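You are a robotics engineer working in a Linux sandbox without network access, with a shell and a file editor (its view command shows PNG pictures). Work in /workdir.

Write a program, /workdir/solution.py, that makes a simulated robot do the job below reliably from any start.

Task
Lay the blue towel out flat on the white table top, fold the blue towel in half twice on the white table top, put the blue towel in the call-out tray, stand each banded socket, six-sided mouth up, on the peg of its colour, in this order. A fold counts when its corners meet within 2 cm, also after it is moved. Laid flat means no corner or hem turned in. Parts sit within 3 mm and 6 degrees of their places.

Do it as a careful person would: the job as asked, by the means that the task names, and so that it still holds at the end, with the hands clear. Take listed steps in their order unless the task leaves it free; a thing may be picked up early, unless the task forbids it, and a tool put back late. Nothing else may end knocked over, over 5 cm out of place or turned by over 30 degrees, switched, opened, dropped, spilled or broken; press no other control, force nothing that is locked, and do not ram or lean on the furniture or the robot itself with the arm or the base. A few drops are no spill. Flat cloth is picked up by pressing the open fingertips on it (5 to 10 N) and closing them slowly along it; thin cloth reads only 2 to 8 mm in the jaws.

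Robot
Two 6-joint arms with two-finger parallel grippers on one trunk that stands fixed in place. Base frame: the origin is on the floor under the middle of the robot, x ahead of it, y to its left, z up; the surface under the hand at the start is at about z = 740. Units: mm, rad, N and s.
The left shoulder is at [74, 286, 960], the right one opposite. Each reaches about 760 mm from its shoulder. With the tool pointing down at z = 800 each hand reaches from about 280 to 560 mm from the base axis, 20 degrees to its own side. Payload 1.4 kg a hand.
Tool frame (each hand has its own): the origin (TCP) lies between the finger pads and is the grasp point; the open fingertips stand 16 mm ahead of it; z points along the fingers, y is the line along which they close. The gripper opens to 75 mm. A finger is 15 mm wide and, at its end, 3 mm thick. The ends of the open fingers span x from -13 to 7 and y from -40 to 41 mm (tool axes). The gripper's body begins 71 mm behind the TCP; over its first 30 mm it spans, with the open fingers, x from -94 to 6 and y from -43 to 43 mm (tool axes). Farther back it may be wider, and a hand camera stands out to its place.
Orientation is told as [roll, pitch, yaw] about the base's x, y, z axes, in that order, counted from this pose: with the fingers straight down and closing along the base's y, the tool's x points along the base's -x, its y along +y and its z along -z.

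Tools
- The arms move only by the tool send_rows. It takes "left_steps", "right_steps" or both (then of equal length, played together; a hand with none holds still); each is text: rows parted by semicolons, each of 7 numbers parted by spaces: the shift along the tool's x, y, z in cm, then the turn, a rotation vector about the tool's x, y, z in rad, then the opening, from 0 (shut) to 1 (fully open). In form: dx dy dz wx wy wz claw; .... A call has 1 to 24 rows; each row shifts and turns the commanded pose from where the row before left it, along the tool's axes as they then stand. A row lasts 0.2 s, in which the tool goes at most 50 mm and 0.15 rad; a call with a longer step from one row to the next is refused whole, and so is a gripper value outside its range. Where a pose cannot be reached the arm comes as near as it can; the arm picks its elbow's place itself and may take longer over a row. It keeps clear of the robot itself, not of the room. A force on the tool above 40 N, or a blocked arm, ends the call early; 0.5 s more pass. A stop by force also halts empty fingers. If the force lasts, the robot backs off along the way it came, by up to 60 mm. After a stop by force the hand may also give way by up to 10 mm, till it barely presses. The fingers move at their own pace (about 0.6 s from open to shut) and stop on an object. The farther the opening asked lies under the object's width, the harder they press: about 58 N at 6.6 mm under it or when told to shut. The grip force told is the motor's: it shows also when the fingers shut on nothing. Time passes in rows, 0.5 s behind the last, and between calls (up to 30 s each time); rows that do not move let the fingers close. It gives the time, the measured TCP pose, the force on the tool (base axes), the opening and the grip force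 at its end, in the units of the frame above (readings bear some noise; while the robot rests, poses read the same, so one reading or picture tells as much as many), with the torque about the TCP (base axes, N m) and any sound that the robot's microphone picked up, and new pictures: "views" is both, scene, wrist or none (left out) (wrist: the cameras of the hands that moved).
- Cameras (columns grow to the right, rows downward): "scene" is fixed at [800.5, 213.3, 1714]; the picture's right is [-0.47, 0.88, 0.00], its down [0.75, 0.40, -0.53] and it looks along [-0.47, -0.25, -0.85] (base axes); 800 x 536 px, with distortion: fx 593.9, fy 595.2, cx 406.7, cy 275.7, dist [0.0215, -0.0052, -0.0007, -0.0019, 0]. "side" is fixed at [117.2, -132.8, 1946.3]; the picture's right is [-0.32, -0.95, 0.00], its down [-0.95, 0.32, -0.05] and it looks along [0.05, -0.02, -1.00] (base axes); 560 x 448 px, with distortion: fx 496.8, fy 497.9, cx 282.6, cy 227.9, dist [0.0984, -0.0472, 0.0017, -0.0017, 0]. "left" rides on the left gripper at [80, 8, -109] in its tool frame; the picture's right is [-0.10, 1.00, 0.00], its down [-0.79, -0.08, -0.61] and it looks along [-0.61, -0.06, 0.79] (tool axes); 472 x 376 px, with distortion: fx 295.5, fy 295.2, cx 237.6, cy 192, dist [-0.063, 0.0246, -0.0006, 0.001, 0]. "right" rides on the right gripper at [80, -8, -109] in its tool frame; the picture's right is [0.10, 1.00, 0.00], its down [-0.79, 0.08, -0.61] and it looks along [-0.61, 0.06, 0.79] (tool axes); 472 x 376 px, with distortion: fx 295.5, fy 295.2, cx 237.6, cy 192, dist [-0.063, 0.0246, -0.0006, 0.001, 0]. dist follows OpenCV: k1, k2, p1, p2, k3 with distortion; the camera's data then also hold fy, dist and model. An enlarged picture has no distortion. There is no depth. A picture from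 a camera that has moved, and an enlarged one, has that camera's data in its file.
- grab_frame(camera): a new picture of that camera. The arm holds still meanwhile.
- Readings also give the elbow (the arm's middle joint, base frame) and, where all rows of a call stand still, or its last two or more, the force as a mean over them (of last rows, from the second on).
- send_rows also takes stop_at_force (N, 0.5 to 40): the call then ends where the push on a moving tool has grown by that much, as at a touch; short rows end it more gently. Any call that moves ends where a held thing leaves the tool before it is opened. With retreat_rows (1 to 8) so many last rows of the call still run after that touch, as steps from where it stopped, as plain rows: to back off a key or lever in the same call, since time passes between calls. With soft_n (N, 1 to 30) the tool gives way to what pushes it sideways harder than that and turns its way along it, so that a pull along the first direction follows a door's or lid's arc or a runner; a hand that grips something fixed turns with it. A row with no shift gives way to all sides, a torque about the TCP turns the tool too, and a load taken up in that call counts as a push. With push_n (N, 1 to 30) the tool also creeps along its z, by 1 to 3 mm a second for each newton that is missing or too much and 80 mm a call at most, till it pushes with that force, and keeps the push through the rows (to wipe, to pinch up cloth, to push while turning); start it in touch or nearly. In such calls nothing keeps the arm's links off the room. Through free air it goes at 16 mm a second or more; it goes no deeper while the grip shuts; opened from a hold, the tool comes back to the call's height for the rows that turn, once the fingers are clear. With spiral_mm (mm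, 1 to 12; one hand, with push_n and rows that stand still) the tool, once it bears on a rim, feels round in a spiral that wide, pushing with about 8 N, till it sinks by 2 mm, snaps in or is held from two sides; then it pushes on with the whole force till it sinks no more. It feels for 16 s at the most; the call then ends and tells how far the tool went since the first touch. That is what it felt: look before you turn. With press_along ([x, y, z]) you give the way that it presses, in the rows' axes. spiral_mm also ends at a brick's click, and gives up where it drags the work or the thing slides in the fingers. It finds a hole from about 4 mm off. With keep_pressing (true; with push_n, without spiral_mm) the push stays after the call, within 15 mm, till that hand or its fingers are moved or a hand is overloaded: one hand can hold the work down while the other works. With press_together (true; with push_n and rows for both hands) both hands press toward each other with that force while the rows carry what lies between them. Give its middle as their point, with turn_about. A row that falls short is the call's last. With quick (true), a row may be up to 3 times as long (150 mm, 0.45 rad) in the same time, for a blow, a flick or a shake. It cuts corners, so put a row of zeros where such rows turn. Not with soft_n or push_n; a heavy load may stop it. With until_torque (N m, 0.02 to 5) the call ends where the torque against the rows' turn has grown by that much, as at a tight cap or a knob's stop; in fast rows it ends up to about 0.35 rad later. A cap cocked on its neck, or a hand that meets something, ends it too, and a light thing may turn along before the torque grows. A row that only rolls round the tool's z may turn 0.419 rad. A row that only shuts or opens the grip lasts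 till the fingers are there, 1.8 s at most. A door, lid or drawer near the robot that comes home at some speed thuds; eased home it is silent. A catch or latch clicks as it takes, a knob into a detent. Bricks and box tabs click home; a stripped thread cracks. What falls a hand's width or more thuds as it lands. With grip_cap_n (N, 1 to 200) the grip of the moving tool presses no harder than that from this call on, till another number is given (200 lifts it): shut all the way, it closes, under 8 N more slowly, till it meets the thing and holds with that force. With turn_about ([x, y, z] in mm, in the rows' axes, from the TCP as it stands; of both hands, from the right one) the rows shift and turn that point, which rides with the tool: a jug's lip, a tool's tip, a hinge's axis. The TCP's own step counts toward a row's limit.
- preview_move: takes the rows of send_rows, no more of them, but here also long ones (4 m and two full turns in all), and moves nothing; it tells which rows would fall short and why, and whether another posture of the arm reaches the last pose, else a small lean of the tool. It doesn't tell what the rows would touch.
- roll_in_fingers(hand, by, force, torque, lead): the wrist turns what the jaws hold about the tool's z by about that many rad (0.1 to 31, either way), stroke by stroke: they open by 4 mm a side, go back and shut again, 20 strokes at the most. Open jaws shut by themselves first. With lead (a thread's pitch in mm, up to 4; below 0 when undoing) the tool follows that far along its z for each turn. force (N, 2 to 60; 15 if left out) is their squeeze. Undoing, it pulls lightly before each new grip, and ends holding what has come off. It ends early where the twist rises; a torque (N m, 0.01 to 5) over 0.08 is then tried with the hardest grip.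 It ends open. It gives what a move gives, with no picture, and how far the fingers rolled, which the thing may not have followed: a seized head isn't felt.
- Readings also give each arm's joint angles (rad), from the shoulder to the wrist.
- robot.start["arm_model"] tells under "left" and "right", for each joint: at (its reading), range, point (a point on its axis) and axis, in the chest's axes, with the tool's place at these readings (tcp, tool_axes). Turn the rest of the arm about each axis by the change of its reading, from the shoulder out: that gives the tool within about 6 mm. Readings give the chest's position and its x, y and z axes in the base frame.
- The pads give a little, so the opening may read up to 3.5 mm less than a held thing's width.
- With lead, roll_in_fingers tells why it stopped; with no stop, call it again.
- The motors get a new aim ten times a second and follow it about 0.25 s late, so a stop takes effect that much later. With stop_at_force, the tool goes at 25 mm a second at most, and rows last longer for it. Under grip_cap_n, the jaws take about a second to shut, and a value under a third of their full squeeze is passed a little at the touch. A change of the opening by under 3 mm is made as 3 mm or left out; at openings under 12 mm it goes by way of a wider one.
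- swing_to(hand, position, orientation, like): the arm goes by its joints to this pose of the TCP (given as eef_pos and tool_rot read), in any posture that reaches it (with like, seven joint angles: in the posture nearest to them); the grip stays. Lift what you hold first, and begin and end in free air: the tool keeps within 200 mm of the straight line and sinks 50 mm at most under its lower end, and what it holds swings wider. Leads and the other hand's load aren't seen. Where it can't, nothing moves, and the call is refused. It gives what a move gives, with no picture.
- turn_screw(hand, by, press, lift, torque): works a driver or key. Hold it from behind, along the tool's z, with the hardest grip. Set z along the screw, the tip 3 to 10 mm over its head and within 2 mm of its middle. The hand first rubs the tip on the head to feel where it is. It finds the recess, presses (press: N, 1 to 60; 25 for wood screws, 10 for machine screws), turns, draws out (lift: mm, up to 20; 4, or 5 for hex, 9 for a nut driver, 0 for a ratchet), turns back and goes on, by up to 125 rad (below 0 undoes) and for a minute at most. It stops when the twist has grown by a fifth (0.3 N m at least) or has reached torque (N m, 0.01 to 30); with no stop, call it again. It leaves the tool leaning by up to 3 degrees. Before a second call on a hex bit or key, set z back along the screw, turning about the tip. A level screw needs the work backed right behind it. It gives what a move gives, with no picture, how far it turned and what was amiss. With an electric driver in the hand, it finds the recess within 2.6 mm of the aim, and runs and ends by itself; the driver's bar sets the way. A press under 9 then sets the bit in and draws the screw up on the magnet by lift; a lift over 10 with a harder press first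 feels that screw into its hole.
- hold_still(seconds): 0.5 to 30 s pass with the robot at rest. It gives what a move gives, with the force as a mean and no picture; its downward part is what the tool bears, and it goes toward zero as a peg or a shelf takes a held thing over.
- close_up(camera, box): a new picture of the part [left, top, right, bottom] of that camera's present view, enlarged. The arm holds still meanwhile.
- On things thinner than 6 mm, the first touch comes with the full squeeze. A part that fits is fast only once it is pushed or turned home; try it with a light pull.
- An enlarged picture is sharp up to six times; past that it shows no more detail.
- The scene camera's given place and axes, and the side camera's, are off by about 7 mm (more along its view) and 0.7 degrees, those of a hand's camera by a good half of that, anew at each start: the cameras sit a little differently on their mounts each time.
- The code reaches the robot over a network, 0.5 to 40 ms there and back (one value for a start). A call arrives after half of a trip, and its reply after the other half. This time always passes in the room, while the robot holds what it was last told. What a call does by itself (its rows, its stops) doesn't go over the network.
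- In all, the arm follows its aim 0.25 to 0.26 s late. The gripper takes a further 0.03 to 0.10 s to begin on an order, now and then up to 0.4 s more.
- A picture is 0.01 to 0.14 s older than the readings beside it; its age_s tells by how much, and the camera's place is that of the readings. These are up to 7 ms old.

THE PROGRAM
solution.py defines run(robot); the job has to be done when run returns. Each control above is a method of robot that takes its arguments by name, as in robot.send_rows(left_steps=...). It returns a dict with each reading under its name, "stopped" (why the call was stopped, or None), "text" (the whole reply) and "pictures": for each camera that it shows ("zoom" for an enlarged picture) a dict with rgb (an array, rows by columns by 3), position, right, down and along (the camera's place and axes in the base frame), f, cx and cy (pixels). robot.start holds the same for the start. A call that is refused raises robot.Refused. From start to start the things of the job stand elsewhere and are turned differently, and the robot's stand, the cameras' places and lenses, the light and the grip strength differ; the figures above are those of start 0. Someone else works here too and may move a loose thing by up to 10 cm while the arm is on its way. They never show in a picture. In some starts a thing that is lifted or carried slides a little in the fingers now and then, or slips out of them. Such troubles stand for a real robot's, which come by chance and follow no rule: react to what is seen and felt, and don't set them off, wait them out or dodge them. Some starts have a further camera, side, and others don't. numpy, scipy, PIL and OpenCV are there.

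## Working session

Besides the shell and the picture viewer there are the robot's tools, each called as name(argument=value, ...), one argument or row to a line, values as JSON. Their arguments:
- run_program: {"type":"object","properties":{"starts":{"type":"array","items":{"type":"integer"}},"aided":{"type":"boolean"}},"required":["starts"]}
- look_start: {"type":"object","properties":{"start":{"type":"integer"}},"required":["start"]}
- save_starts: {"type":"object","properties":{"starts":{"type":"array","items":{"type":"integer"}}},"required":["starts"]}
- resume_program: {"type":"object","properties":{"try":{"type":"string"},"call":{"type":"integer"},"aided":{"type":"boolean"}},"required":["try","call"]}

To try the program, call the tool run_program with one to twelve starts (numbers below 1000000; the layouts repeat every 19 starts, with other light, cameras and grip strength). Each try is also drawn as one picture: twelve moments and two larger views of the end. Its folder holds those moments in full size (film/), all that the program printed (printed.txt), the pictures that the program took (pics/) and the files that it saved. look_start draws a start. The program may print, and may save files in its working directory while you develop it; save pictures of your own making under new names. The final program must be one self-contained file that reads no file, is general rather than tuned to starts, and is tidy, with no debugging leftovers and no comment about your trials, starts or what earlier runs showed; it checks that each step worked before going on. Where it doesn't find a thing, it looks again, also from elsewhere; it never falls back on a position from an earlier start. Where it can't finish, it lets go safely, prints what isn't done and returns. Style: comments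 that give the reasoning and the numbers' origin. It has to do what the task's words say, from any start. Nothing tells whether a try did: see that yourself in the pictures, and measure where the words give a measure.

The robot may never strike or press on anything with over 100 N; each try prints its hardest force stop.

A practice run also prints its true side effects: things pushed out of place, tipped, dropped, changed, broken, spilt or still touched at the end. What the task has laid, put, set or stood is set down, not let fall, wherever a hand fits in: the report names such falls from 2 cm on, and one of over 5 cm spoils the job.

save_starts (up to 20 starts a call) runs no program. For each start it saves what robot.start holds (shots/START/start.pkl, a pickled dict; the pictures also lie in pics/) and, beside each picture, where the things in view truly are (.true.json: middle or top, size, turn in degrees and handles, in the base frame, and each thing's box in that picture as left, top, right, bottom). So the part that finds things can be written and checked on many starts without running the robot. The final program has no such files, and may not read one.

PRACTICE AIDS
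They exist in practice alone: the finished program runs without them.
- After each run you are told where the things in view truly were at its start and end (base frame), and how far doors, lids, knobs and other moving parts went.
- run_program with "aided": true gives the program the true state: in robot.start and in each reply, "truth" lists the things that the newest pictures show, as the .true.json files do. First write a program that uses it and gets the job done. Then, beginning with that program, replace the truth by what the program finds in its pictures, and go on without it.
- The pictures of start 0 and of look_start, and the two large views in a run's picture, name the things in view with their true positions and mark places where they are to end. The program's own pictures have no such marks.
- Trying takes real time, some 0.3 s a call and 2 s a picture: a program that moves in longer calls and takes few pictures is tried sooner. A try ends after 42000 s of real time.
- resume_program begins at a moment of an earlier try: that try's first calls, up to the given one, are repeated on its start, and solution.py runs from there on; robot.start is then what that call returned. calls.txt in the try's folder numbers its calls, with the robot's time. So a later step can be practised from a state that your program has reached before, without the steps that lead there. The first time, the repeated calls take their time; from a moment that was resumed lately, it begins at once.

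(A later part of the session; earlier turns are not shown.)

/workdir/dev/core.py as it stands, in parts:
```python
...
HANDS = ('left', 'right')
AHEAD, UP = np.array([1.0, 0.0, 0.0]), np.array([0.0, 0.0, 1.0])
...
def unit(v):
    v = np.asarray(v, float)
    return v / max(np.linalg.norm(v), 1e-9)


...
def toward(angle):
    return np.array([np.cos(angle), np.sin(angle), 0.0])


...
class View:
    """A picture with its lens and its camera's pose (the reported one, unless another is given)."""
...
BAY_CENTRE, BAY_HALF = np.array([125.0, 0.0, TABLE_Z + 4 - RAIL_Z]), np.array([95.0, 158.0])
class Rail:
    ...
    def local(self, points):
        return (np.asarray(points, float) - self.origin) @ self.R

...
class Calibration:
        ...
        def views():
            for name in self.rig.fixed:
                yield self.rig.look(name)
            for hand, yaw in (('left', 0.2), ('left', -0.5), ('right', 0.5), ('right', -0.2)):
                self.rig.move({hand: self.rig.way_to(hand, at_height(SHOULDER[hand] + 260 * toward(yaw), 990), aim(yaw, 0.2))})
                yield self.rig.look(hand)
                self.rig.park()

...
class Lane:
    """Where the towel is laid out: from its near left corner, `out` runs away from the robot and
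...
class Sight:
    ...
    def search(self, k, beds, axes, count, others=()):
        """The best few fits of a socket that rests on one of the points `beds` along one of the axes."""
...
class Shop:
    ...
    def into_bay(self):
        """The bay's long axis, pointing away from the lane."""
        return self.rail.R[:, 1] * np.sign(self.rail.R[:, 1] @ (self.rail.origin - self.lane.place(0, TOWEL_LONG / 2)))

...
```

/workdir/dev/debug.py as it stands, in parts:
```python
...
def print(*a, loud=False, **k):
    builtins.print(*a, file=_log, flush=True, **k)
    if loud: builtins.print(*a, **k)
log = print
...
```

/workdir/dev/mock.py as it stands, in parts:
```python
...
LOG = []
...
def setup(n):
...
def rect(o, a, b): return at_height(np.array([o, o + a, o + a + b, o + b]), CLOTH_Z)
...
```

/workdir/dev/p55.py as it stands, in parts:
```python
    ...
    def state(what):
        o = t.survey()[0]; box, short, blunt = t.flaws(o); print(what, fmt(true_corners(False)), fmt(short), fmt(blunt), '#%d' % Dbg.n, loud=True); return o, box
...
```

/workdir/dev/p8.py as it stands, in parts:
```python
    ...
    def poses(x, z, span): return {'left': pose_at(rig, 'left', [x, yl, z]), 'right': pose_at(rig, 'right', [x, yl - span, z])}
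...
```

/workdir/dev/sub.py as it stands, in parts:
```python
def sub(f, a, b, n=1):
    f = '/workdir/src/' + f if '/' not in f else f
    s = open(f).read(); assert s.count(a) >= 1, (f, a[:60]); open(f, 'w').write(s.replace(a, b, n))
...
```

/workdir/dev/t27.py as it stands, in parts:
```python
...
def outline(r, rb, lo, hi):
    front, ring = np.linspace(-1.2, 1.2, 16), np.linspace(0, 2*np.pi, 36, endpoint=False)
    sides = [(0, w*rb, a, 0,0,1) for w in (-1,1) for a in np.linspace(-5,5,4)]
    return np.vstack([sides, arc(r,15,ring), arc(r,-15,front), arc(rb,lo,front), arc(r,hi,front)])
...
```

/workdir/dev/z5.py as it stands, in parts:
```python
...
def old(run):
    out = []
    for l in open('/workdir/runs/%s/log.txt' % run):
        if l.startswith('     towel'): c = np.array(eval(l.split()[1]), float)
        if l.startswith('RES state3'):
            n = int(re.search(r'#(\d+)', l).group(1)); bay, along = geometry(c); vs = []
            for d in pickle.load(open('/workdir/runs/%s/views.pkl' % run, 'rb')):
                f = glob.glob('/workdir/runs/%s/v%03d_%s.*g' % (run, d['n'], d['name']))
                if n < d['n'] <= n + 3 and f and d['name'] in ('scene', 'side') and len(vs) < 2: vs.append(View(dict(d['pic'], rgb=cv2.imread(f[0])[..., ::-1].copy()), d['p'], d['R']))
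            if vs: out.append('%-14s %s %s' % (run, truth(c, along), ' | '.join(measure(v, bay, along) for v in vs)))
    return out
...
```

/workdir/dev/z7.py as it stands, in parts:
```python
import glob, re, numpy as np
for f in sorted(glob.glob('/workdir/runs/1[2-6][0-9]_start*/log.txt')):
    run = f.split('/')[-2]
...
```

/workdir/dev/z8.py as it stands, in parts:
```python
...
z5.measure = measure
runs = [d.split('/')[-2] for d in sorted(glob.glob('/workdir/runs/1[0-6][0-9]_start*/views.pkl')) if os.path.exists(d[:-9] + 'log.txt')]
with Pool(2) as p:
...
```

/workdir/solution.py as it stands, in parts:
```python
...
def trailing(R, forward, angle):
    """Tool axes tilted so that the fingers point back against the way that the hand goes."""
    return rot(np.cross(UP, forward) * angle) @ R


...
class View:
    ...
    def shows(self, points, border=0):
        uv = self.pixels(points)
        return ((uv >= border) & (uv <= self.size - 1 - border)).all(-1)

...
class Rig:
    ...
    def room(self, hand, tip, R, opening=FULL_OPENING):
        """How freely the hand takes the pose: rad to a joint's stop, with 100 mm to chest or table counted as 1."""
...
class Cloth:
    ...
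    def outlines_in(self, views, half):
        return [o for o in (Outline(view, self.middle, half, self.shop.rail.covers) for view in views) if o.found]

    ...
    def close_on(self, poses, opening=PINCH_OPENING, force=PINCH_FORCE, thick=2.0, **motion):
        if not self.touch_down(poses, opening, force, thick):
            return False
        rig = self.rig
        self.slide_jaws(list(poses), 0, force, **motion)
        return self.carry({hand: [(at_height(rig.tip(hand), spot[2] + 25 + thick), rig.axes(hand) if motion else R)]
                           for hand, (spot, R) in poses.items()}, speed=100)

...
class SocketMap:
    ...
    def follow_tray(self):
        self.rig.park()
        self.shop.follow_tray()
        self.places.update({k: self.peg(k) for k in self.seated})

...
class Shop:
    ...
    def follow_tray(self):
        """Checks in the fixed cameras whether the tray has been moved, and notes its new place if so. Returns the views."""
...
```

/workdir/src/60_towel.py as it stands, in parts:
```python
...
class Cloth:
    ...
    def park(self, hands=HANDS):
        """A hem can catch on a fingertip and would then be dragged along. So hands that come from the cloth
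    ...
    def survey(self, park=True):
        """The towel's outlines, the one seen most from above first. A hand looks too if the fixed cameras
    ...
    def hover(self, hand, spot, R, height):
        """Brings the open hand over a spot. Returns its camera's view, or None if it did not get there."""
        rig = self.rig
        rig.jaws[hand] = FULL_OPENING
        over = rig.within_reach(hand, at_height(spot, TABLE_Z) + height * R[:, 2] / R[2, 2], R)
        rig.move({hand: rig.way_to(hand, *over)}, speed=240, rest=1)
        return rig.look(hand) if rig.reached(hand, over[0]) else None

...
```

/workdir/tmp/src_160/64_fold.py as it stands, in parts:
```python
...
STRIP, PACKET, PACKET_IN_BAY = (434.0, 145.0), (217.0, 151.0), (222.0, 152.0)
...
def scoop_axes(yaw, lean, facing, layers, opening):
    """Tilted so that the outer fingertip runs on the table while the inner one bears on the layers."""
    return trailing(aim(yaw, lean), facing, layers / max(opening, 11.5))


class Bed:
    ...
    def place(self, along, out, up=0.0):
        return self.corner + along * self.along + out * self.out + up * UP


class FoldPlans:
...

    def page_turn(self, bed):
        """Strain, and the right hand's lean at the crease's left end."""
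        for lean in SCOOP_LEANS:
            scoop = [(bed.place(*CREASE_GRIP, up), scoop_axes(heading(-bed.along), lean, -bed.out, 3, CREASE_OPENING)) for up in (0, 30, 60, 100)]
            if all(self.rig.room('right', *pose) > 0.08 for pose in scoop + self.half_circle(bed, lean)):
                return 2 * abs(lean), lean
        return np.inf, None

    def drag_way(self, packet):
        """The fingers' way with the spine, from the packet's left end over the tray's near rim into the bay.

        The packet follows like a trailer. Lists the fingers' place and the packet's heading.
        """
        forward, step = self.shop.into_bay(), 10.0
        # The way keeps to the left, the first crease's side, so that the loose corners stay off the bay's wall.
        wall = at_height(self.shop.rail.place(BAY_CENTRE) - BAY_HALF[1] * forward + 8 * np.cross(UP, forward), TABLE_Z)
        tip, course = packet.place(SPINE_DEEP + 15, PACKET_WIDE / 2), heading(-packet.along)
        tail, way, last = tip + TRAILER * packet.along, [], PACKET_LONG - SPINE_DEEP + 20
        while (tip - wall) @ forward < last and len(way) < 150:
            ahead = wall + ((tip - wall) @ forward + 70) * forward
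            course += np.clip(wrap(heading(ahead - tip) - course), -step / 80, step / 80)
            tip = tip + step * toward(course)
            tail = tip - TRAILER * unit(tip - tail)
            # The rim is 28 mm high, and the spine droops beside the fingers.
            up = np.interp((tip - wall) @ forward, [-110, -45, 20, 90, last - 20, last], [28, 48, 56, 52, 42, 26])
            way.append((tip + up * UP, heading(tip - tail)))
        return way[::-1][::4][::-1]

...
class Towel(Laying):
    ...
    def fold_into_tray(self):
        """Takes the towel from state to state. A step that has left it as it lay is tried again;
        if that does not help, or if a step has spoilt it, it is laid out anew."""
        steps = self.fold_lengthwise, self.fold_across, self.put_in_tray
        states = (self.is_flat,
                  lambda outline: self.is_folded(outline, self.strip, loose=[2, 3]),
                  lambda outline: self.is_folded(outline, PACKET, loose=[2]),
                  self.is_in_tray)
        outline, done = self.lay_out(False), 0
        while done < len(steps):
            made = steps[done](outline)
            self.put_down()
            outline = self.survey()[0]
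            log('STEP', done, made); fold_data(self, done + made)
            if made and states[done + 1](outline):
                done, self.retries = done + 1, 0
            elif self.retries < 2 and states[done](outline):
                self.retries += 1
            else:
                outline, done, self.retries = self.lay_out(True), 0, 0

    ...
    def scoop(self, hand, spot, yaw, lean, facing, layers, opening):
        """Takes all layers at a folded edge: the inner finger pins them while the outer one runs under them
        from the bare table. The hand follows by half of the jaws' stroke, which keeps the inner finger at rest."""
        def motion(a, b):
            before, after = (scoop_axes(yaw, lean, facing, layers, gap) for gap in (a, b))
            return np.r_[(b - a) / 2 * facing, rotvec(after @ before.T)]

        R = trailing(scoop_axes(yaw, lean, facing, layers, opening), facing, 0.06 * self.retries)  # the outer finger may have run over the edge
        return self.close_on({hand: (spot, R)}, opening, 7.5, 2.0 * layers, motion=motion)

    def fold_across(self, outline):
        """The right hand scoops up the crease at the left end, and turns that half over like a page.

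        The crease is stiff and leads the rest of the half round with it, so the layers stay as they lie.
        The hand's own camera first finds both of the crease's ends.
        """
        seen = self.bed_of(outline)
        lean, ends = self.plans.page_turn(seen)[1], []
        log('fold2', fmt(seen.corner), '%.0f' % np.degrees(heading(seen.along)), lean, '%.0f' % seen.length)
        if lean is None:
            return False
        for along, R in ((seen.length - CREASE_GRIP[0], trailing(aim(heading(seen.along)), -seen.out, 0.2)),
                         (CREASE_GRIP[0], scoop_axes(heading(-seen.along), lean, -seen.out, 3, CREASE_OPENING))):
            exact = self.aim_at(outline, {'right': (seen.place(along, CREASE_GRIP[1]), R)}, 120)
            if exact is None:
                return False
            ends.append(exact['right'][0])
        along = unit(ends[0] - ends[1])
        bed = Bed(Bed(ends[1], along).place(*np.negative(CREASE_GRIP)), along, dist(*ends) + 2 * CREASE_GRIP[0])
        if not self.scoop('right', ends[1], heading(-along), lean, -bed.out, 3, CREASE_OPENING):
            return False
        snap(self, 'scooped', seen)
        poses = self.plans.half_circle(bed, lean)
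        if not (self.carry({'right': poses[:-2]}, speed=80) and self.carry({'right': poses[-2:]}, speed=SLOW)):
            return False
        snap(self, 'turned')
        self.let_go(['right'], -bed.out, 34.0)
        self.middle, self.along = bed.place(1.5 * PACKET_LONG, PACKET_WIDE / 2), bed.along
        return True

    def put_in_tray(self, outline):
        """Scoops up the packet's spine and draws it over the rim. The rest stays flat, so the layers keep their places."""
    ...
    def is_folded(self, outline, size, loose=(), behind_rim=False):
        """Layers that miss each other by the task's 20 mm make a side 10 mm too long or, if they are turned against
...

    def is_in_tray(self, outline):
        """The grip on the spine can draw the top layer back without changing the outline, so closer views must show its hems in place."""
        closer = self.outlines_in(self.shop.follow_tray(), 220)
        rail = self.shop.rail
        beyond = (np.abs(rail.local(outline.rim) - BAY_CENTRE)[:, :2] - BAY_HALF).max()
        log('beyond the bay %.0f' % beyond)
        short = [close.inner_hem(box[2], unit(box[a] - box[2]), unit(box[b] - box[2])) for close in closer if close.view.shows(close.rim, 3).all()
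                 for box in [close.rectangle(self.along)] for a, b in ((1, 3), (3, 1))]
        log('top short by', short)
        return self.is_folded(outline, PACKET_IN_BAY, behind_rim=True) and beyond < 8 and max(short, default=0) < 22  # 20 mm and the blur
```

```bash
cd /workdir/dev; python3 - <<'EOF'
from sub import *
f = '64_fold.py'
sub(f, "    def page_turn(self, bed):\n", "    def page_turn(self, bed, margin=0.08):\n")
sub(f, "if all(self.rig.room('right', *pose) > 0.08 for pose in scoop", "if all(self.rig.room('right', *pose) > margin for pose in scoop")
sub(f, "        lean, ends = self.plans.page_turn(seen)[1], []\n",
       "        lean, ends = self.plans.page_turn(seen, 0.05 if self.retries else 0.08)[1], []  # the strip may lie a little off its bed\n")
sub(f, """        R = trailing(scoop_axes(yaw, lean, facing, layers, opening), facing, 0.06 * self.retries)  # the outer finger may have run over the edge
        return self.close_on({hand: (spot, R)}, opening, 7.5, 2.0 * layers, motion=motion)
""", """        force = 7.5 + 2.5 * self.retries  # after a miss it presses harder, so that both fingertips bear
        return self.close_on({hand: (spot, scoop_axes(yaw, lean, facing, layers, opening))}, opening, force, 2.0 * layers, motion=motion)
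""")
sub(f, """        closer = self.outlines_in(self.shop.follow_tray(), 220)
""", """        closer = [close for close in self.outlines_in(self.shop.follow_tray(), 220) if close.area > 0.9 * np.prod(PACKET)]
""")
sub(f, """ for close in closer if close.view.shows(close.rim, 3).all()
                 for box in""", """
                 for close in closer for box in""")
sub(f, "max(short, default=0) < 22  # 20 mm and the blur", "max(short, default=0) < 20  # the task's limit")
EOF
cd ..; ./build.sh; diff tmp/final_159.py solution.py; cd dev; python3 smoke.py; sed -n 70,120p mock.py
```

```text
never used: [] lines 2881 longest 163
1037a1038,1053
>     def inner_hem(self, corner, way, inward):
>         """How far inside a packet's corner the innermost straight line starts that runs about along `way`: the hem of
>         a top layer that falls short. The picture's grain reaches five times its median along a line, a hem nine times or more."""
>         along, across = np.arange(25.0, 115), np.arange(0, 100, 0.5)
>         height = self.view.p[2] - CLOTH_Z  # in the bay, the lowest layer lies 3 mm over the outline's plane and the top one 8 mm
>         start = at_height(self.view.p + (corner - self.view.p) * (height - 3) / height, CLOTH_Z + 8)
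>         lines = []
>         for slant in np.arange(-0.15, 0.26, 0.015):
>             points = start + along[:, None, None] * (way + slant * inward) + across[:, None] * inward
>             light = np.log(10 + np.nan_to_num(self.view.sample(points))).mean(-1)
>             detail = ndimage.gaussian_filter(light, 2, order=(0, 2)) * (self.depth(points) > 9)
>             lines.append(np.abs(np.median(detail.reshape(5, -1, len(across)).mean(1), 0)))
>         plainest, grain = np.max(lines, 0), np.median(np.array(lines)[:, across > 30])
>         peaks = (plainest == ndimage.maximum_filter1d(plainest, 37)) & (plainest > 7.5 * grain) & (across < 60)
>         return max(across[peaks], default=0.0)
> 
1437c1453
<         while not self.shop.out_of_time(0.7):  # the rest of the time is for folding and for the sockets
---
>         while not self.shop.out_of_time(0.85):  # the rest of the time is for folding and for the sockets
1826c1842
<     def page_turn(self, bed):
---
>     def page_turn(self, bed, margin=0.08):
1830c1846
<             if all(self.rig.room('right', *pose) > 0.08 for pose in scoop + self.half_circle(bed, lean)):
---
>             if all(self.rig.room('right', *pose) > margin for pose in scoop + self.half_circle(bed, lean)):
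1961,1962c1977,1978
<         R = trailing(scoop_axes(yaw, lean, facing, layers, opening), facing, 0.06 * self.retries)  # the outer finger may have run over the edge
<         return self.close_on({hand: (spot, R)}, opening, 7.5, 2.0 * layers, motion=motion)
---
>         force = 7.5 + 2.5 * self.retries  # after a miss it presses harder, so that both fingertips bear
>         return self.close_on({hand: (spot, scoop_axes(yaw, lean, facing, layers, opening))}, opening, force, 2.0 * layers, motion=motion)
1971c1987
<         lean, ends = self.plans.page_turn(seen)[1], []
---
>         lean, ends = self.plans.page_turn(seen, 0.05 if self.retries else 0.08)[1], []  # the strip may lie a little off its bed
2029c2045,2046
<         self.shop.follow_tray()
---
>         """The grip on the spine can draw the top layer back without changing the outline, so closer views must show its hems in place."""
>         closer = [close for close in self.outlines_in(self.shop.follow_tray(), 220) if close.area > 0.9 * np.prod(PACKET)]
2032c2049,2051
<         return self.is_folded(outline, PACKET_IN_BAY, behind_rim=True) and beyond < 8
---
>         short = [close.inner_hem(box[2], unit(box[a] - box[2]), unit(box[b] - box[2]))
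>                  for close in closer for box in [close.rectangle(self.along)] for a, b in ((1, 3), (3, 1))]
>         return self.is_folded(outline, PACKET_IN_BAY, behind_rim=True) and beyond < 8 and max(short, default=0) < 20  # the task's limit
2771c2790
< TIME_LIMIT = 4200.0  # s; leaves room for many goes at laying the towel out, which take some two minutes each
---
> TIME_LIMIT = 10000.0  # s; leaves room for many goes at laying the towel out, which take some two minutes each
2801c2820
<         """Checks in the fixed cameras whether the tray has been moved, and notes its new place if so."""
---
>         """Checks in the fixed cameras whether the tray has been moved, and notes its new place if so. Returns the views."""
2803,2804c2822,2823
<         for name in self.rig.fixed:
<             view = self.rig.look_at(name, rail.place([(x, y, 0) for x in (-140, 120) for y in (-260, 260)]))
---
>         views = [self.rig.look_at(name, rail.place([(x, y, 0) for x in (-140, 120) for y in (-260, 260)])) for name in self.rig.fixed]
>         for view in views:
2810a2830
>         return views
undefined ['a', 'b', 'k', 'way', 'x', 'xs', 'y', 'ys', 'z', 'zs']
attrs []
reached first call
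    t.free_hem_end = fhe
    step('hem', t.take_long_hem); step('out', lambda: t.lay_outward(394))
    rig.poly = rect(lane.place(20, 0), 432 * lane.side, 250 * lane.out); o = t.survey()[0]; ends = [o.extreme(-lane.out + w * lane.side) for w in (-1, 1)]
    g = [t.plan_pinch(o, h, e, heading(ends[1] - ends[0])) for h, e in zip(HANDS, ends)]
    step('near', lambda: all(g) and t.pinch_corners({h: (e, *x[1:]) for h, e, x in zip(HANDS, ends, g)}) and t.hang(DROP + 70, True)); step('in', lambda: t.lay_inward(394))
    rig.poly = rect(lane.place(max(lane.depth - 380, 0), 0), 432 * lane.side, 294 * lane.out); o = t.survey()[0]; ends = [o.extreme(-lane.out + w * lane.side) for w in (-1, 1)]
    step('wipe', lambda: t.smooth_near_hem(o, ends) or True)
    def after(name, poly):
        f = getattr(t, name)
        def g(o): r = step(name[-6:], lambda: f(o)); rig.poly = poly(); assert r, out; return r
        setattr(t, name, g)
    after('fold_lengthwise', lambda: rect(lane.place(27, 0), 432 * lane.side, 147 * lane.out))
    def packet(): return packet_at(*t.packet_place())
    after('fold_across', packet)
    after('put_in_tray', lambda: rect(shop.rail.place(BAY_CENTRE + [-73, -108, 0]), 216 * shop.rail.R[:, 1], 147 * shop.rail.R[:, 0]))
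    try: t.fold_into_tray()
    except AssertionError: out.append('STOP')
    rig.jaws['left'] = 0; rig.go('left', lane.place(100, 50, 300), aim(0)); t.put_down(); let_go_safely(rig)
    print(n, ' | '.join(out[-4:]), [l for l in LOG if l.startswith(('packet', 'into'))][-2:], '\n    ', sorted(set(robot.notes)), '%.0fs' % (time.time() - t0), flush=True)
```

```bash
cd /workdir/dev; python3 - <<'EOF'
from sub import *
f = '64_fold.py'
sub(f, "lambda outline: self.is_folded(outline, PACKET, loose=[2]),", "lambda outline: self.is_folded(outline, PACKET, loose=[2]) and not self.within_bay(outline),")
sub(f, """    def is_in_tray(self, outline):
""", """    def within_bay(self, outline):
        return (np.abs(self.shop.rail.local(outline.rim) - BAY_CENTRE)[:, :2] - BAY_HALF).max() < 8

    def is_in_tray(self, outline):
""")
sub(f, """        rail = self.shop.rail
        beyond = (np.abs(rail.local(outline.rim) - BAY_CENTRE)[:, :2] - BAY_HALF).max()
        log('beyond the bay %.0f' % beyond)
""", "")
sub(f, "behind_rim=True) and beyond < 8 and", "behind_rim=True) and self.within_bay(outline) and")
sub(f, "        while (tip - wall) @ forward < last and len(way) < 150:", "        while not way or (tip - wall) @ forward < last and len(way) < 150:")
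EOF
cd ..; ./build.sh; cd dev; python3 smoke.py; cat > z10.py <<'EOF'
from mock import *
import pickle, re
def world(n):
    robot, rig, shop = setup(n % 19); s = pickle.load(open('/workdir/runs/160_start%d/state.pkl' % n, 'rb'))
    for h in HANDS: rig.arms[h].error, rig.arms[h].mount = s['arms'][h]
    shop.rail = Rail(*s['rail']); shop.sockets = s['sockets']; vars(shop.edge).update(s['edge'])
    shop.lane = Lane.__new__(Lane); vars(shop.lane).update(s['lane'])
    return robot, rig, shop
for n in (300, 301, 302, 306, 311):
    robot, rig, shop = world(n); run = '/workdir/runs/160_start%d' % n; V = pickle.load(open(run + '/views.pkl', 'rb'))
    for k in [int(re.search(r'#(\d+)', l)[1]) for l in open(run + '/log.txt') if l.startswith('RES state3')]:
        view = lambda d: View(dict(d['pic'], rgb=cv2.imread(run + '/v%03d_%s.jpg' % (d['n'], d['name']))[..., ::-1].copy()), d['p'], d['R'])
        t = Towel(shop); t.middle, t.along = shop.rail.place(BAY_CENTRE), -shop.into_bay()
        o = sorted(t.outlines_in([view(d) for d in V if k - 1 <= d['n'] <= k and d['name'] in ('scene', 'side')], 440), key=lambda o: -unit(o.view.p - o.middle)[2])
        if not o: print(n, 'mosaic'); continue
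        shop.follow_tray = lambda: [view(d) for d in V if k < d['n'] <= k + 2]
        print(n, 'in tray', t.is_in_tray(o[0]), 'within', t.within_bay(o[0]), 'folded', t.is_folded(o[0], PACKET, loose=[2]), [l for l in LOG if l.startswith('top')][-1])
robot, rig, shop = world(307); rig.park(); t = Towel(shop); t.along = a = toward(np.radians(-96)); out = np.cross(UP, a)
t.aim_at = lambda outline, poses, height: [t.hover(h, *p, height) for h, p in poses.items()] and poses
rig.poly = rect(np.array([266., -130, 740]), 432 * a, 145 * out); t.middle = rig.poly.mean(0); o = t.survey()[0]
for t.retries in (0, 1): print('fold_across', t.retries, t.fold_across(o))
rig.poly = rect(np.array([266., -130, 740]) + 216 * a, 216 * a, 150 * out); o = t.survey()[0]
t.retries = 2; print('put_in_tray', t.put_in_tray(o), sorted(set(robot.notes)))
EOF
timeout 100 python3 z10.py
```

```text
never used: [] lines 2882 longest 163
undefined ['a', 'b', 'k', 'way', 'x', 'xs', 'y', 'ys', 'z', 'zs']
attrs []
reached first call
300 in tray False within True folded False top short by [np.float64(35.0), 0.0, np.float64(36.5), 0.0]
301 in tray True within True folded True top short by [0.0, 0.0, 0.0, 0.0]
302 in tray True within True folded False top short by [np.float64(19.5), 0.0, np.float64(17.5), 0.0]
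306 in tray True within True folded True top short by [np.float64(9.5), 0.0, 0.0, 0.0]
311 in tray True within True folded True top short by [0.0, 0.0, 0.0, 0.0]
311 in tray True within True folded True top short by [0.0, 0.0, 0.0, 0.0]
fold_across 0 False
fold_across 1 True
put_in_tray True ['let_go:rig.move({hand: [(rig.tip(hand) + (alo gap 636 room 0.01 r[218,-539,764]', 'put_in_tray:if not self.carry({hand: poses}, speed gap 575 room -0.02 r[723,-11,782]']
```

```bash
cd /workdir; grep -n -i "log(\|snap(\|true_corners\|fold_data\|Dbg\|truth\|open(\|pickle\|imwrite\|import " solution.py; echo ---; grep -n -i "trial\|earlier run\|\bruns\? [0-9]\|start [0-9]\|practice\|tested\|in the runs\|todo\|debug" solution.py; echo ---; sed -n 1,40p solution.py; grep -n "print(" solution.py
```

```text
1:from contextlib import suppress
2:from itertools import product
4:import cv2
5:import numpy as np
6:from scipy import ndimage
7:from scipy.optimize import least_squares
8:from scipy.spatial.transform import Rotation
696:        patches = np.log(20.0 + np.array([view.rgb[v - 34:v + 35, u - 34:u + 35].mean(-1) for view in views]))
851:                light = np.log(20 + view.sample(points).mean(-1))
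923:    light = np.log(cv2.GaussianBlur(view.rgb.astype(np.float32), (0, 0), blur) + 6)
925:    grey = (np.abs(cast) < [0.35, 0.2, 1]).all(-1) & (light[..., 1] > np.log(50))
999:        light = np.log(10 + np.nan_to_num(self.view.sample(points))[..., 2])
1035:        slope = ndimage.gaussian_gradient_magnitude(np.log(10 + np.nan_to_num(self.view.sample(points))[..., 2]), 1.5)
1047:            light = np.log(10 + np.nan_to_num(self.view.sample(points))).mean(-1)
1057:        slope = ndimage.gaussian_filter(np.log(10 + np.nan_to_num(self.view.sample(points))).mean(-1), 2, order=(0, 1))
1066:        light = np.log(10 + np.nan_to_num(self.view.sample(points)).mean(-1))
1069:        return np.log((np.mean(one ** 2) + 1e-9) / (np.mean(other ** 2) + 1e-9))
---
---
from contextlib import suppress
from itertools import product

import cv2
import numpy as np
from scipy import ndimage
from scipy.optimize import least_squares
from scipy.spatial.transform import Rotation

HANDS = ('left', 'right')
AHEAD, UP = np.array([1.0, 0.0, 0.0]), np.array([0.0, 0.0, 1.0])
TABLE_Z = 740.0  # given in the task


# ----------------------------------------------------------------------------------------------
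# Geometry and the arms' kinematics
# ----------------------------------------------------------------------------------------------

def rot(v):
    """Rotation matrix of a rotation vector."""
    return cv2.Rodrigues(np.asarray(v, float))[0]


def rotvec(R):
    return Rotation.from_matrix(R).as_rotvec()


def unit(v):
    v = np.asarray(v, float)
    return v / max(np.linalg.norm(v), 1e-9)


def dist(a, b):
    """Distance on the table, heights left aside."""
    return np.hypot(*np.moveaxis(np.asarray(a, float)[..., :2] - np.asarray(b, float)[..., :2], -1, 0))


def at_height(p, z):
    p = np.asarray(p, float)
    return np.concatenate([p[..., :2], np.broadcast_to(np.asarray(z, float)[..., None], p.shape[:-1] + (1,))], -1)
2879:        print('Not done: no socket stands on the peg for ' + ', '.join(missing) if missing else 'The job is done.')
2881:        print('Not done: %s (%s).' % (undone, reason))
```

```bash
cd /workdir; sed -n '1,/towel begins/p' runs/160_start305/log.txt | cut -c1-220 | tail -30; grep -n "def clear" -A26 src/74_handle.py; python3 - <<'EOF'
import pickle, numpy as np
V = pickle.load(open('/workdir/runs/160_start305/views.pkl', 'rb')); last = None
for d in V:
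    s = [(k[:4], t['centre'], t['tilt']) for k, t in d['truth'].items() if k.startswith(('orange b', 'blue b'))]
    if s != last: print(d['n'], s); last = s
EOF
```

```text
  hex 0.32 square 0.05 facing 0.74
  hex 0.56 square 0.29 facing 0.98
  hex 0.38 square 0.19 facing 0.98
  hex 0.35 square 0.08 facing 0.71
  hex 0.40 square 0.10 facing 0.71
  hex 0.44 square 0.20 facing 0.99
  hex 0.55 square 0.21 facing 0.99
  hex 0.47 square 0.20 facing 0.99
  hex 0.73 square 0.31 facing 0.65
  hex 0.56 square 0.09 facing 0.97
  hex 0.51 square 0.08 facing 0.97
  hex 0.68 square 0.25 facing 0.79
  hex 0.69 square 0.26 facing 0.80
  hex 0.66 square 0.34 facing 0.95
  hex 0.71 square 0.35 facing 0.95
  hex 0.50 square 0.09 facing 0.80
  hex 0.54 square 0.09 facing 0.80
  hex 0.61 square 0.18 facing 0.95
  hex 0.65 square 0.19 facing 0.94
  hex 0.47 square 0.16 facing 0.77
  hex 0.53 square 0.18 facing 0.77
  hex 0.62 square 0.20 facing 0.96
  hex 0.62 square 0.20 facing 0.96
sockets 6 red 0.65 blu 0.72 gre 0.59 yel 0.55 pur 0.64 ora 0.60 whi 0.64 bla 0.62 pin 0.56
   err 
survey at 59 2
     towel [[456,-204,748],[377,-290,741],[325,-433,742],[255,-275,741]] 0.22 top 815.0 apart ['124', '264']
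PLAN blue None
PLAN orange None
towel begins at 59 t86 lane [195,-140,742] [1.0,0.0,0.0] 414.0
212:    def clear(self, in_the_way):
213-        """Moves aside the sockets whose places pass a test, which takes a place and a margin."""
214-        for k in list(self.places):
215-            self.work_on(k, lambda: not in_the_way(self.places[k], 0), lambda spot: not in_the_way(spot, 15))
216-
217-    def stand_all(self):
218-        """Returns the colours that are not done.
219-
220-        What has fallen into the tray goes first, as it may block a peg. The rest go from the pink
221-        end on, as the wide sockets leave the fingers least room.
222-        """
223-        for _ in range(6):
224-            waiting = [k for k in range(8, -1, -1) if k not in self.seated]
225-            if not waiting or self.shop.out_of_time():
226-                break
227-            self.survey(waiting)
228-            for k in sorted(waiting, key=lambda k: k in self.places and self.shop.rail.tray_gap(self.places[k]) > 0):
229-                self.work_on(k, lambda: k in self.seated)
230-            self.check_pegs()
231-        return [COLOURS[k] for k in range(9) if k not in self.seated]
2 [('blue', [233.0, -102.0, 755.0], 0), ('oran', [230.0, -203.0, 755.0], 0)]
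196 [('blue', [233.0, -102.0, 755.0], 0), ('oran', [250.0, -203.0, 750.0], 90)]
252 [('blue', [233.0, -102.0, 755.0], 0), ('oran', [216.0, -206.0, 750.0], 90)]
323 [('blue', [233.0, -102.0, 755.0], 0), ('oran', [216.0, -207.0, 750.0], 90)]
357 [('blue', [233.0, -102.0, 755.0], 0), ('oran', [212.0, -206.0, 750.0], 90)]
407 [('blue', [222.0, -103.0, 755.0], 0), ('oran', [212.0, -206.0, 750.0], 90)]
426 [('blue', [216.0, -97.0, 755.0], 0), ('oran', [213.0, -212.0, 750.0], 90)]
454 [('blue', [216.0, -97.0, 755.0], 0), ('oran', [213.0, -218.0, 750.0], 90)]
473 [('blue', [216.0, -97.0, 755.0], 0), ('oran', [212.0, -210.0, 750.0], 90)]
556 [('blue', [216.0, -97.0, 755.0], 0), ('oran', [213.0, -213.0, 750.0], 90)]
606 [('blue', [216.0, -97.0, 755.0], 0), ('oran', [214.0, -224.0, 750.0], 90)]
```

```bash
cd /workdir; sed -n 1,135p src/74_handle.py; sed -n 180,216p src/74_handle.py; grep -n "def clutter" -A16 src/70_sight.py; grep -c "PLAN.*None" runs/1[2-6]*_start*/log.txt | grep -v ":0"
```

```text
# ----------------------------------------------------------------------------------------------
# Handling the sockets
# ----------------------------------------------------------------------------------------------

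class Sockets(SocketMap):
    """`held` is a gripped socket's middle and mouth in the tool's axes, counted from the fingers' end."""

    def __init__(self, shop):
        super().__init__(shop)
        self.held, self.width = None, 0.0

    def hover(self, hand, k, yaw, lean, **how):
        """Opens the hand over a socket and inspects it."""
        rig = self.rig
        self.use(hand)
        tip, R, _ = self.grip(k, self.places[k], self.mouths[k], yaw, lean)
        pose = rig.within_reach(hand, self.over(tip, R), R, 0.03)
        rig.jaws[hand] = FULL_OPENING
        rig.move({hand: rig.way_to(hand, *pose, CARRY_Z + 25)}, speed=240, rest=1)
        if not rig.reached(hand, pose[0]):
            self.blocked.append((hand, tip, R))
            return False
        return self.inspect(hand, k, **how)

    def examine(self, k):
        """Looks along a lying socket, so as to see into one of its ends."""
        centre, mouth, obstacles = self.places[k], self.mouths[k], self.obstacles(k)
        choices = [(cost + 3 * abs(lean - 0.3), hand, yaw, lean) for hand in HANDS for lean in LEANS[5:] for quarter in (0, 2)
                   for cost, yaw in [self.best_grip(hand, k, centre + 15 * UP, mouth, lean, 10, obstacles, quarter)] if cost < np.inf]
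        return not choices or self.hover(min(choices)[1], k, *min(choices)[2:], doubt=0.0)

    def holds(self):
        rig = self.rig
        return rig.jaws[self.hand] == 0 and abs(rig.opening(self.hand) + 1.2 - self.width) < 4  # the pads give by about 1.2 mm

    def held_pose(self):
        tip, R = self.rig.pose(self.hand)
        return tip + R @ self.held[0], R @ self.held[1]

    def move(self, k, allowed):
        """Makes one move with a socket. Tells whether that went as planned; None if there is no move to make."""
        if not upright(self.mouths[k]) and not self.examine(k):
            return False
        for _ in range(3):  # what the hand's camera shows may call for another grip
            plan, centre, mouth = self.plan(k, allowed), self.places[k], self.mouths[k]
            log('PLAN', COLOURS[k], plan and (plan[0][0], fmt(plan[0][1:], 2), fmt(plan[1][0]), fmt(plan[1][1:], 2)))
            if plan is None:
                self.doubts.append((k, centre))
                return None
            (hand, yaw, lean), (goal, last_yaw, last_lean) = plan
            if not self.hover(hand, k, yaw, lean):
                return False
            if dist(self.places[k], centre) < 8 and self.mouths[k] @ mouth > 0.95:
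                break
        else:
            return False
        if not upright(mouth):
            yaw += wrap(heading(self.mouths[k]) - heading(mouth))
        if not self.take(k, yaw, lean):
            return False
        if dist(goal, self.peg(k)) < 1:
            return self.put_on_peg(k, aim(last_yaw, last_lean))
        return self.set_down(k, goal, aim(last_yaw, last_lean))

    def roomy_opening(self, k, tip, R, spares):
        obstacles = self.obstacles(k)
        return self.width + max(spares, key=lambda spare: min(self.finger_gap(tip, R, self.width + spare, obstacles), 4) + spare / 7)

    def way_up(self, tip, R):
        """Straight up from a grip, but for the bend round the chest's edge."""
        return [self.rig.within_reach(self.hand, at_height(tip, z), R, 0.07 * (chest_gap(tip) < 100)) for z in (tip[2] + 28, self.over(tip, R)[2] - 5)]

    def take(self, k, yaw, lean):
        rig, hand, centre, mouth = self.rig, self.hand, self.places[k], self.mouths[k]
        tip, R, self.width = self.grip(k, centre, mouth, yaw, lean)
        rig.jaws[hand] = self.roomy_opening(k, tip, R, (24, 19, 14, 10, 8))
        stopped = rig.move({hand: self.way_up(tip, R)[::-1]}, speed=100, rest=1) or rig.go(hand, tip, R, speed=SLOW)
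        if stopped or np.linalg.norm(rig.tip(hand) - tip) > 7:
            self.blocked.append((hand, tip, R))
        else:
            rig.set_jaws(hand, [0] * 3)
            tip, R = rig.pose(hand)
            self.held = (centre - tip) @ R * [1, 0, 1], gripped(mouth, R)
            self.width = 2 * (HALF_LENGTH if self.held[1][1] else RADII[k])
            if self.holds():
                del self.places[k]
                return True
        self.release(k)
        return False

    def release(self, k):
        rig, hand = self.rig, self.hand
        tip, R = rig.pose(hand)
        opening = max(self.roomy_opening(k, tip, R, (20, 14, 10, 6)), rig.jaws[hand])
        rig.set_jaws(hand, [self.width + 2, opening, opening] if self.holds() else [opening] * 2)
        rig.move({hand: self.way_up(tip, R) + [rig.within_reach(hand, self.over(tip, R), R, 0.03)]}, speed=100, rest=1)

    def carry(self, k, over, R):
        """Carries the socket to over a place. If it slips out, a survey will tell where it went."""
        rig, hand = self.rig, self.hand
        tip = at_height(over, CARRY_Z + HALF_LENGTH) - R @ self.held[0]
        for _ in range(3):
            stopped = rig.move({hand: rig.way_to(hand, tip, R, tip[2])}, speed=120, rest=1)
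            if not (stopped and self.holds()):
                break
        if not self.holds():
            log('SLIP', COLOURS[k], fmt(rig.tip(hand)))
            self.release(k)
        elif not rig.reached(hand, tip):
            self.blocked.append((hand, tip, R))
        return self.holds()

    def press_down(self, force, rows, **options):
        self.rig.set_jaws(self.hand, [0] * rows, push_n=force, press_along=(self.rig.axes(self.hand).T @ -UP).tolist(), **options)

    def see_held(self, k, sights, shift=np.zeros(3)):
        """Updates the socket's pose in the fingers, where it may have slid down. The sights show the hand less `shift`."""
        (centre, axis), (tip, R) = self.held_pose(), self.rig.pose(self.hand)
        spread = np.diag([2.5, 1.0, 2.5]) @ R.T
        fits = [sights[0].refine(k, centre - shift - slid * UP, axis, spread, 0.03, helpers=sights[1:]) for slid in (0, 7)]
        score, seen, axis = fits[1] if fits[1][0] > fits[0][0] + 0.03 else fits[0]
        log('held %.2f' % score, len(sights), fmt(seen + shift - centre, 1), fmt(axis, 2))
        if score > 0.7 * FAIR_FIT:
            self.held = (seen + shift - tip) @ R, axis @ R
        return score > 0.7 * FAIR_FIT

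    def set_down(self, k, goal, R):
        rig, hand = self.rig, self.hand
        if not self.carry(k, goal, R):
            return False
        centre = self.held_pose()[0]
        self.see_held(k, [Sight(rig.look_at(hand, centre + 36 * BOX), centre)])
        axis = R @ self.held[1]
            for options in ({}, {'spiral_mm': 4})[:1 + (force > 5)]:
                self.press_down(force, 4 if options else 10, **options)
                log('pressed', fmt(rig.tip(hand) - home, 1), options); check_one(k, self.peg(k))
                if self.holds() and rig.tip(hand)[2] < home[2] + 4:
                    self.release(k)
                    self.places[k], self.mouths[k] = self.peg(k), UP
                    self.seated.add(k)
                    if not self.on_pegs(hand, [k]):
                        self.check_pegs()
                    return k in self.seated
        if self.holds():
            self.shop.follow_tray()
            for spot in self.free_spots(k, self.peg(k)):
                cost, yaw = self.best_grip(hand, k, spot + HALF_LENGTH * UP, UP, np.arcsin(R[:, 2] @ toward(yaw_of(R))), 8, self.obstacles(k))
                if cost < 8:
                    self.set_down(k, spot, rot([0, 0, yaw - yaw_of(R)]) @ R)
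                    return False
            raise GiveUp('there is no place to set the %s socket down' % COLOURS[k])
        self.release(k)
        return False

    def work_on(self, k, done, allowed=None):
        for _ in range(6):
            if k not in self.places or done() or self.shop.out_of_time():
                return
            outcome = self.move(k, allowed)
            if outcome is None:
                return
            if not outcome:
                self.failures[k] += 1
                self.survey([k])

    def clear(self, in_the_way):
        """Moves aside the sockets whose places pass a test, which takes a place and a margin."""
        for k in list(self.places):
            self.work_on(k, lambda: not in_the_way(self.places[k], 0), lambda spot: not in_the_way(spot, 15))

128:    def clutter(self, points):
129-        """The share of edges round the points, 0.1 or more at a socket; NaN outside the picture."""
130-        return self.view.sample(points, self.busy)
131-
132-    def search(self, k, beds, axes, count, others=()):
133-        """The best few fits of a socket that rests on one of the points `beds` along one of the axes."""
134-        found = []
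135-        for axis, part in product(axes, np.array_split(beds, len(beds) // 4000 + 1)):  # in parts, to spare memory
136-            centres = part + UP * resting_height(k, axis)
137-            centres = centres[self.clutter(centres) > BARE]
138-            if len(centres):
139-                centres = centres[self.band(k, centres, self.frames(centres, axis)) > 0.35]
140-                scores = self.score(k, centres, axis, 0) if len(centres) else np.zeros(0)
141-                found += [(scores[i], centres[i], axis) for i in np.argsort(-scores)[:60]]
142-        best = []
143-        for _, centre, axis in sorted(found, key=lambda fit: -fit[0]):
144-            if len(best) < count and all(dist(centre, c) > 5 or abs(axis @ a) < 0.8 for c, a in best):
runs/124_start25/log.txt:1
runs/124_start29/log.txt:1
runs/131_start40/log.txt:1
runs/131_start42/log.txt:1
runs/147_start40/log.txt:1
runs/156_start124/log.txt:1
runs/156_start133/log.txt:2
runs/158_start141/log.txt:1
runs/160_start305/log.txt:2
```

```bash
cd /workdir; grep -n "sights" src/72_sockets.py; grep -n "def survey" -A45 src/72_sockets.py; grep -n "class Sight" -A28 src/70_sight.py; ls runs/160_start305/v0[0-5]* | tr '\n' ' '
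```

```text
31:        self.sights, self.seated = [], set()
32:        self.first_sights, self.first_places = [], []
83:        self.sights, fits, found = [], [], {}
89:            self.sights += batch
102:                           for sight in self.sights if sight.view.shows(centre, 20))
105:        if not self.first_sights and not unsure(FAIR_FIT):
106:            self.first_sights, self.first_places = self.sights, list(self.places.values())
107:        log('sockets', len(self.sights), ' '.join('%s %.2f%s' % (COLOURS[k][:3], f[0], '' if upright(f[2]) else '_') for k, f in sorted(found.items()))); check_sockets(self)
114:        def scores(sights, same_camera):
115:            return [other.refine(k, centre, axis, 2.5 * np.eye(3), 0.03, self.others(k))[0] for other in sights
119:            score += 0.3 * (max(scores(self.sights, False), default=FAIR_FIT) - FAIR_FIT)
121:                score += 0.12 - max(scores(self.first_sights, True), default=0.12)
258:        clutter = np.fmin.reduce([sight.clutter(spots) for sight in self.sights])
74:    def survey(self, wanted):
75-        """Finds the tray and the wanted sockets anew, looking from more and more places while one is missing."""
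76-        shop = self.shop
77-        self.follow_tray()
78-        for k in wanted:
79-            self.places.pop(k, None)
80-        beds = shop.rail.place(Plan([90, -200, 0], 540, 2.0).points().reshape(-1, 3))
81-        beds = beds[(shop.edge.depth(beds) > 0) & (shop.edge.depth(beds) < 560)]
82-        beds = at_height(beds, shop.bed(beds))
83-        self.sights, fits, found = [], [], {}
84-
85-        def unsure(least):
86-            return [k for k in wanted if k not in found or found[k][0] < least]
87-
88-        for batch in self.looks():
89-            self.sights += batch
90-            shown = [beds[sight.view.shows(beds)] for sight in batch]
91-            shown = [near[sight.clutter(near + 10 * UP) > BARE] for near, sight in zip(shown, batch)]
92-            for axes in ([UP], LYING):
93-                for k in unsure(1.6 * FAIR_FIT):
94-                    fits += [(*self.weigh(k, fit, sight), k) for near, sight in zip(shown, batch)
95-                             for fit in sight.search(k, near, axes, 3, self.others(k))]
96-                found = self.assign(fits)
97-            if not unsure(1.2 * FAIR_FIT):
98-                break
99-        for k, (_, centre, axis) in found.items():
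100-            axis = UP if upright(axis) else axis
101-            evidence = sum(sight.mouth_evidence(k, sight.refine(k, centre, axis, 2.5 * np.eye(3), 0.03)[1], axis)
102-                           for sight in self.sights if sight.view.shows(centre, 20))
103-            self.places[k], self.mouths[k] = centre, -axis if evidence < (-0.05 if self.failures[k] else -0.3) else axis  # untouched, they seldom tumble
104-        self.doubts = [doubt for doubt in self.doubts if doubt[0] in self.places]
105-        if not self.first_sights and not unsure(FAIR_FIT):
106-            self.first_sights, self.first_places = self.sights, list(self.places.values())
107-        log('sockets', len(self.sights), ' '.join('%s %.2f%s' % (COLOURS[k][:3], f[0], '' if upright(f[2]) else '_') for k, f in sorted(found.items()))); check_sockets(self)
108-
109-    def weigh(self, k, fit, sight):
110-        """A fit's score, raised if the other camera agrees. It is lowered if the first survey shows
111-        the same where no socket stood, and each time a hand has found nothing there."""
112-        score, centre, axis = fit
113-
114-        def scores(sights, same_camera):
115-            return [other.refine(k, centre, axis, 2.5 * np.eye(3), 0.03, self.others(k))[0] for other in sights
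116-                    if (np.linalg.norm(other.view.p - sight.view.p) < 50) == same_camera and other.view.shows(centre, 20)]
117-
118-        if score > 0.6 * FAIR_FIT:
119-            score += 0.3 * (max(scores(self.sights, False), default=FAIR_FIT) - FAIR_FIT)
35:class Sight:
36-    """A view made ready for matching outlines near a place.
37-
38-    Bare steel shows anything from black to white, so only the edges' directions are matched, not their sign.
39-    """
40-    BLURS = (1.3, 0.6, 0.3)  # mm, for the search and for two steps of refining
41-
42-    def __init__(self, view, place):
43-        self.view = view
44-        scale = view.focal[0] / np.linalg.norm(place - view.p)
45-        light = np.sqrt(view.rgb.astype(np.float32))
46-        self.fields = []
47-        for blur in self.BLURS:
48-            sigma = float(max(blur * scale, 0.7))
49-            smooth = cv2.GaussianBlur(light, (0, 0), sigma) - cv2.GaussianBlur(light, (0, 0), 4 * sigma)  # soft shadows drop out
50-            dx, dy = (cv2.Sobel(smooth, -1, *order, scale=sigma / 8) for order in ((1, 0), (0, 1)))
51-            strongest = cv2.dilate((dx * dx + dy * dy).sum(-1), np.ones((2 * int(2 * sigma) + 1,) * 2, np.uint8))
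52-            # The doubled angle of each edge, as long as the edge is strong beside its neighbours and the grain.
53-            self.fields.append(np.dstack([(dy * dy - dx * dx).sum(-1), -2 * (dx * dy).sum(-1)]) / (strongest[..., None] + (0.06 + 0.12 / sigma) ** 2))
54-        self.busy = cv2.blur(np.linalg.norm(self.fields[0], axis=-1), (int(25 * scale),) * 2)
55-        self.rgb = np.maximum(np.exp(balanced(view, max(0.4 * scale, 0.7))) - 6, 0)
56-        self.white = np.percentile(self.rgb.mean(-1), 75)  # the table, or whatever is as light
57-
58-    def follows(self, points, tangents, level):
59-        """Up to 1 for each point: how well an edge runs through it along its tangent."""
60-        du, dv = np.moveaxis(rows_unit(self.view.pixels(points + 0.5 * tangents) - self.view.pixels(points)), -1, 0)
61-        field = np.nan_to_num(self.view.sample(points, self.fields[level]))
62-        return field[..., 0] * (du * du - dv * dv) + field[..., 1] * 2 * du * dv
63-
runs/160_start305/v002_scene.jpg runs/160_start305/v003_scene.jpg runs/160_start305/v004_side.jpg runs/160_start305/v008_left.jpg runs/160_start305/v011_left.jpg runs/160_start305/v014_left.jpg runs/160_start305/v017_left.jpg runs/160_start305/v020_left.jpg runs/160_start305/v023_left.jpg runs/160_start305/v029_right.jpg runs/160_start305/v032_right.jpg runs/160_start305/v035_right.jpg runs/160_start305/v038_right.jpg runs/160_start305/v041_right.jpg runs/160_start305/v044_right.jpg runs/160_start305/v047_right.jpg runs/160_start305/v050_scene.jpg runs/160_start305/v051_side.jpg runs/160_start305/v052_scene.jpg runs/160_start305/v053_scene.jpg runs/160_start305/v054_scene.jpg runs/160_start305/v055_side.jpg runs/160_start305/v056_side.jpg runs/160_start305/v057_side.jpg runs/160_start305/v058_scene.jpg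 runs/160_start305/v059_side.jpg 
```

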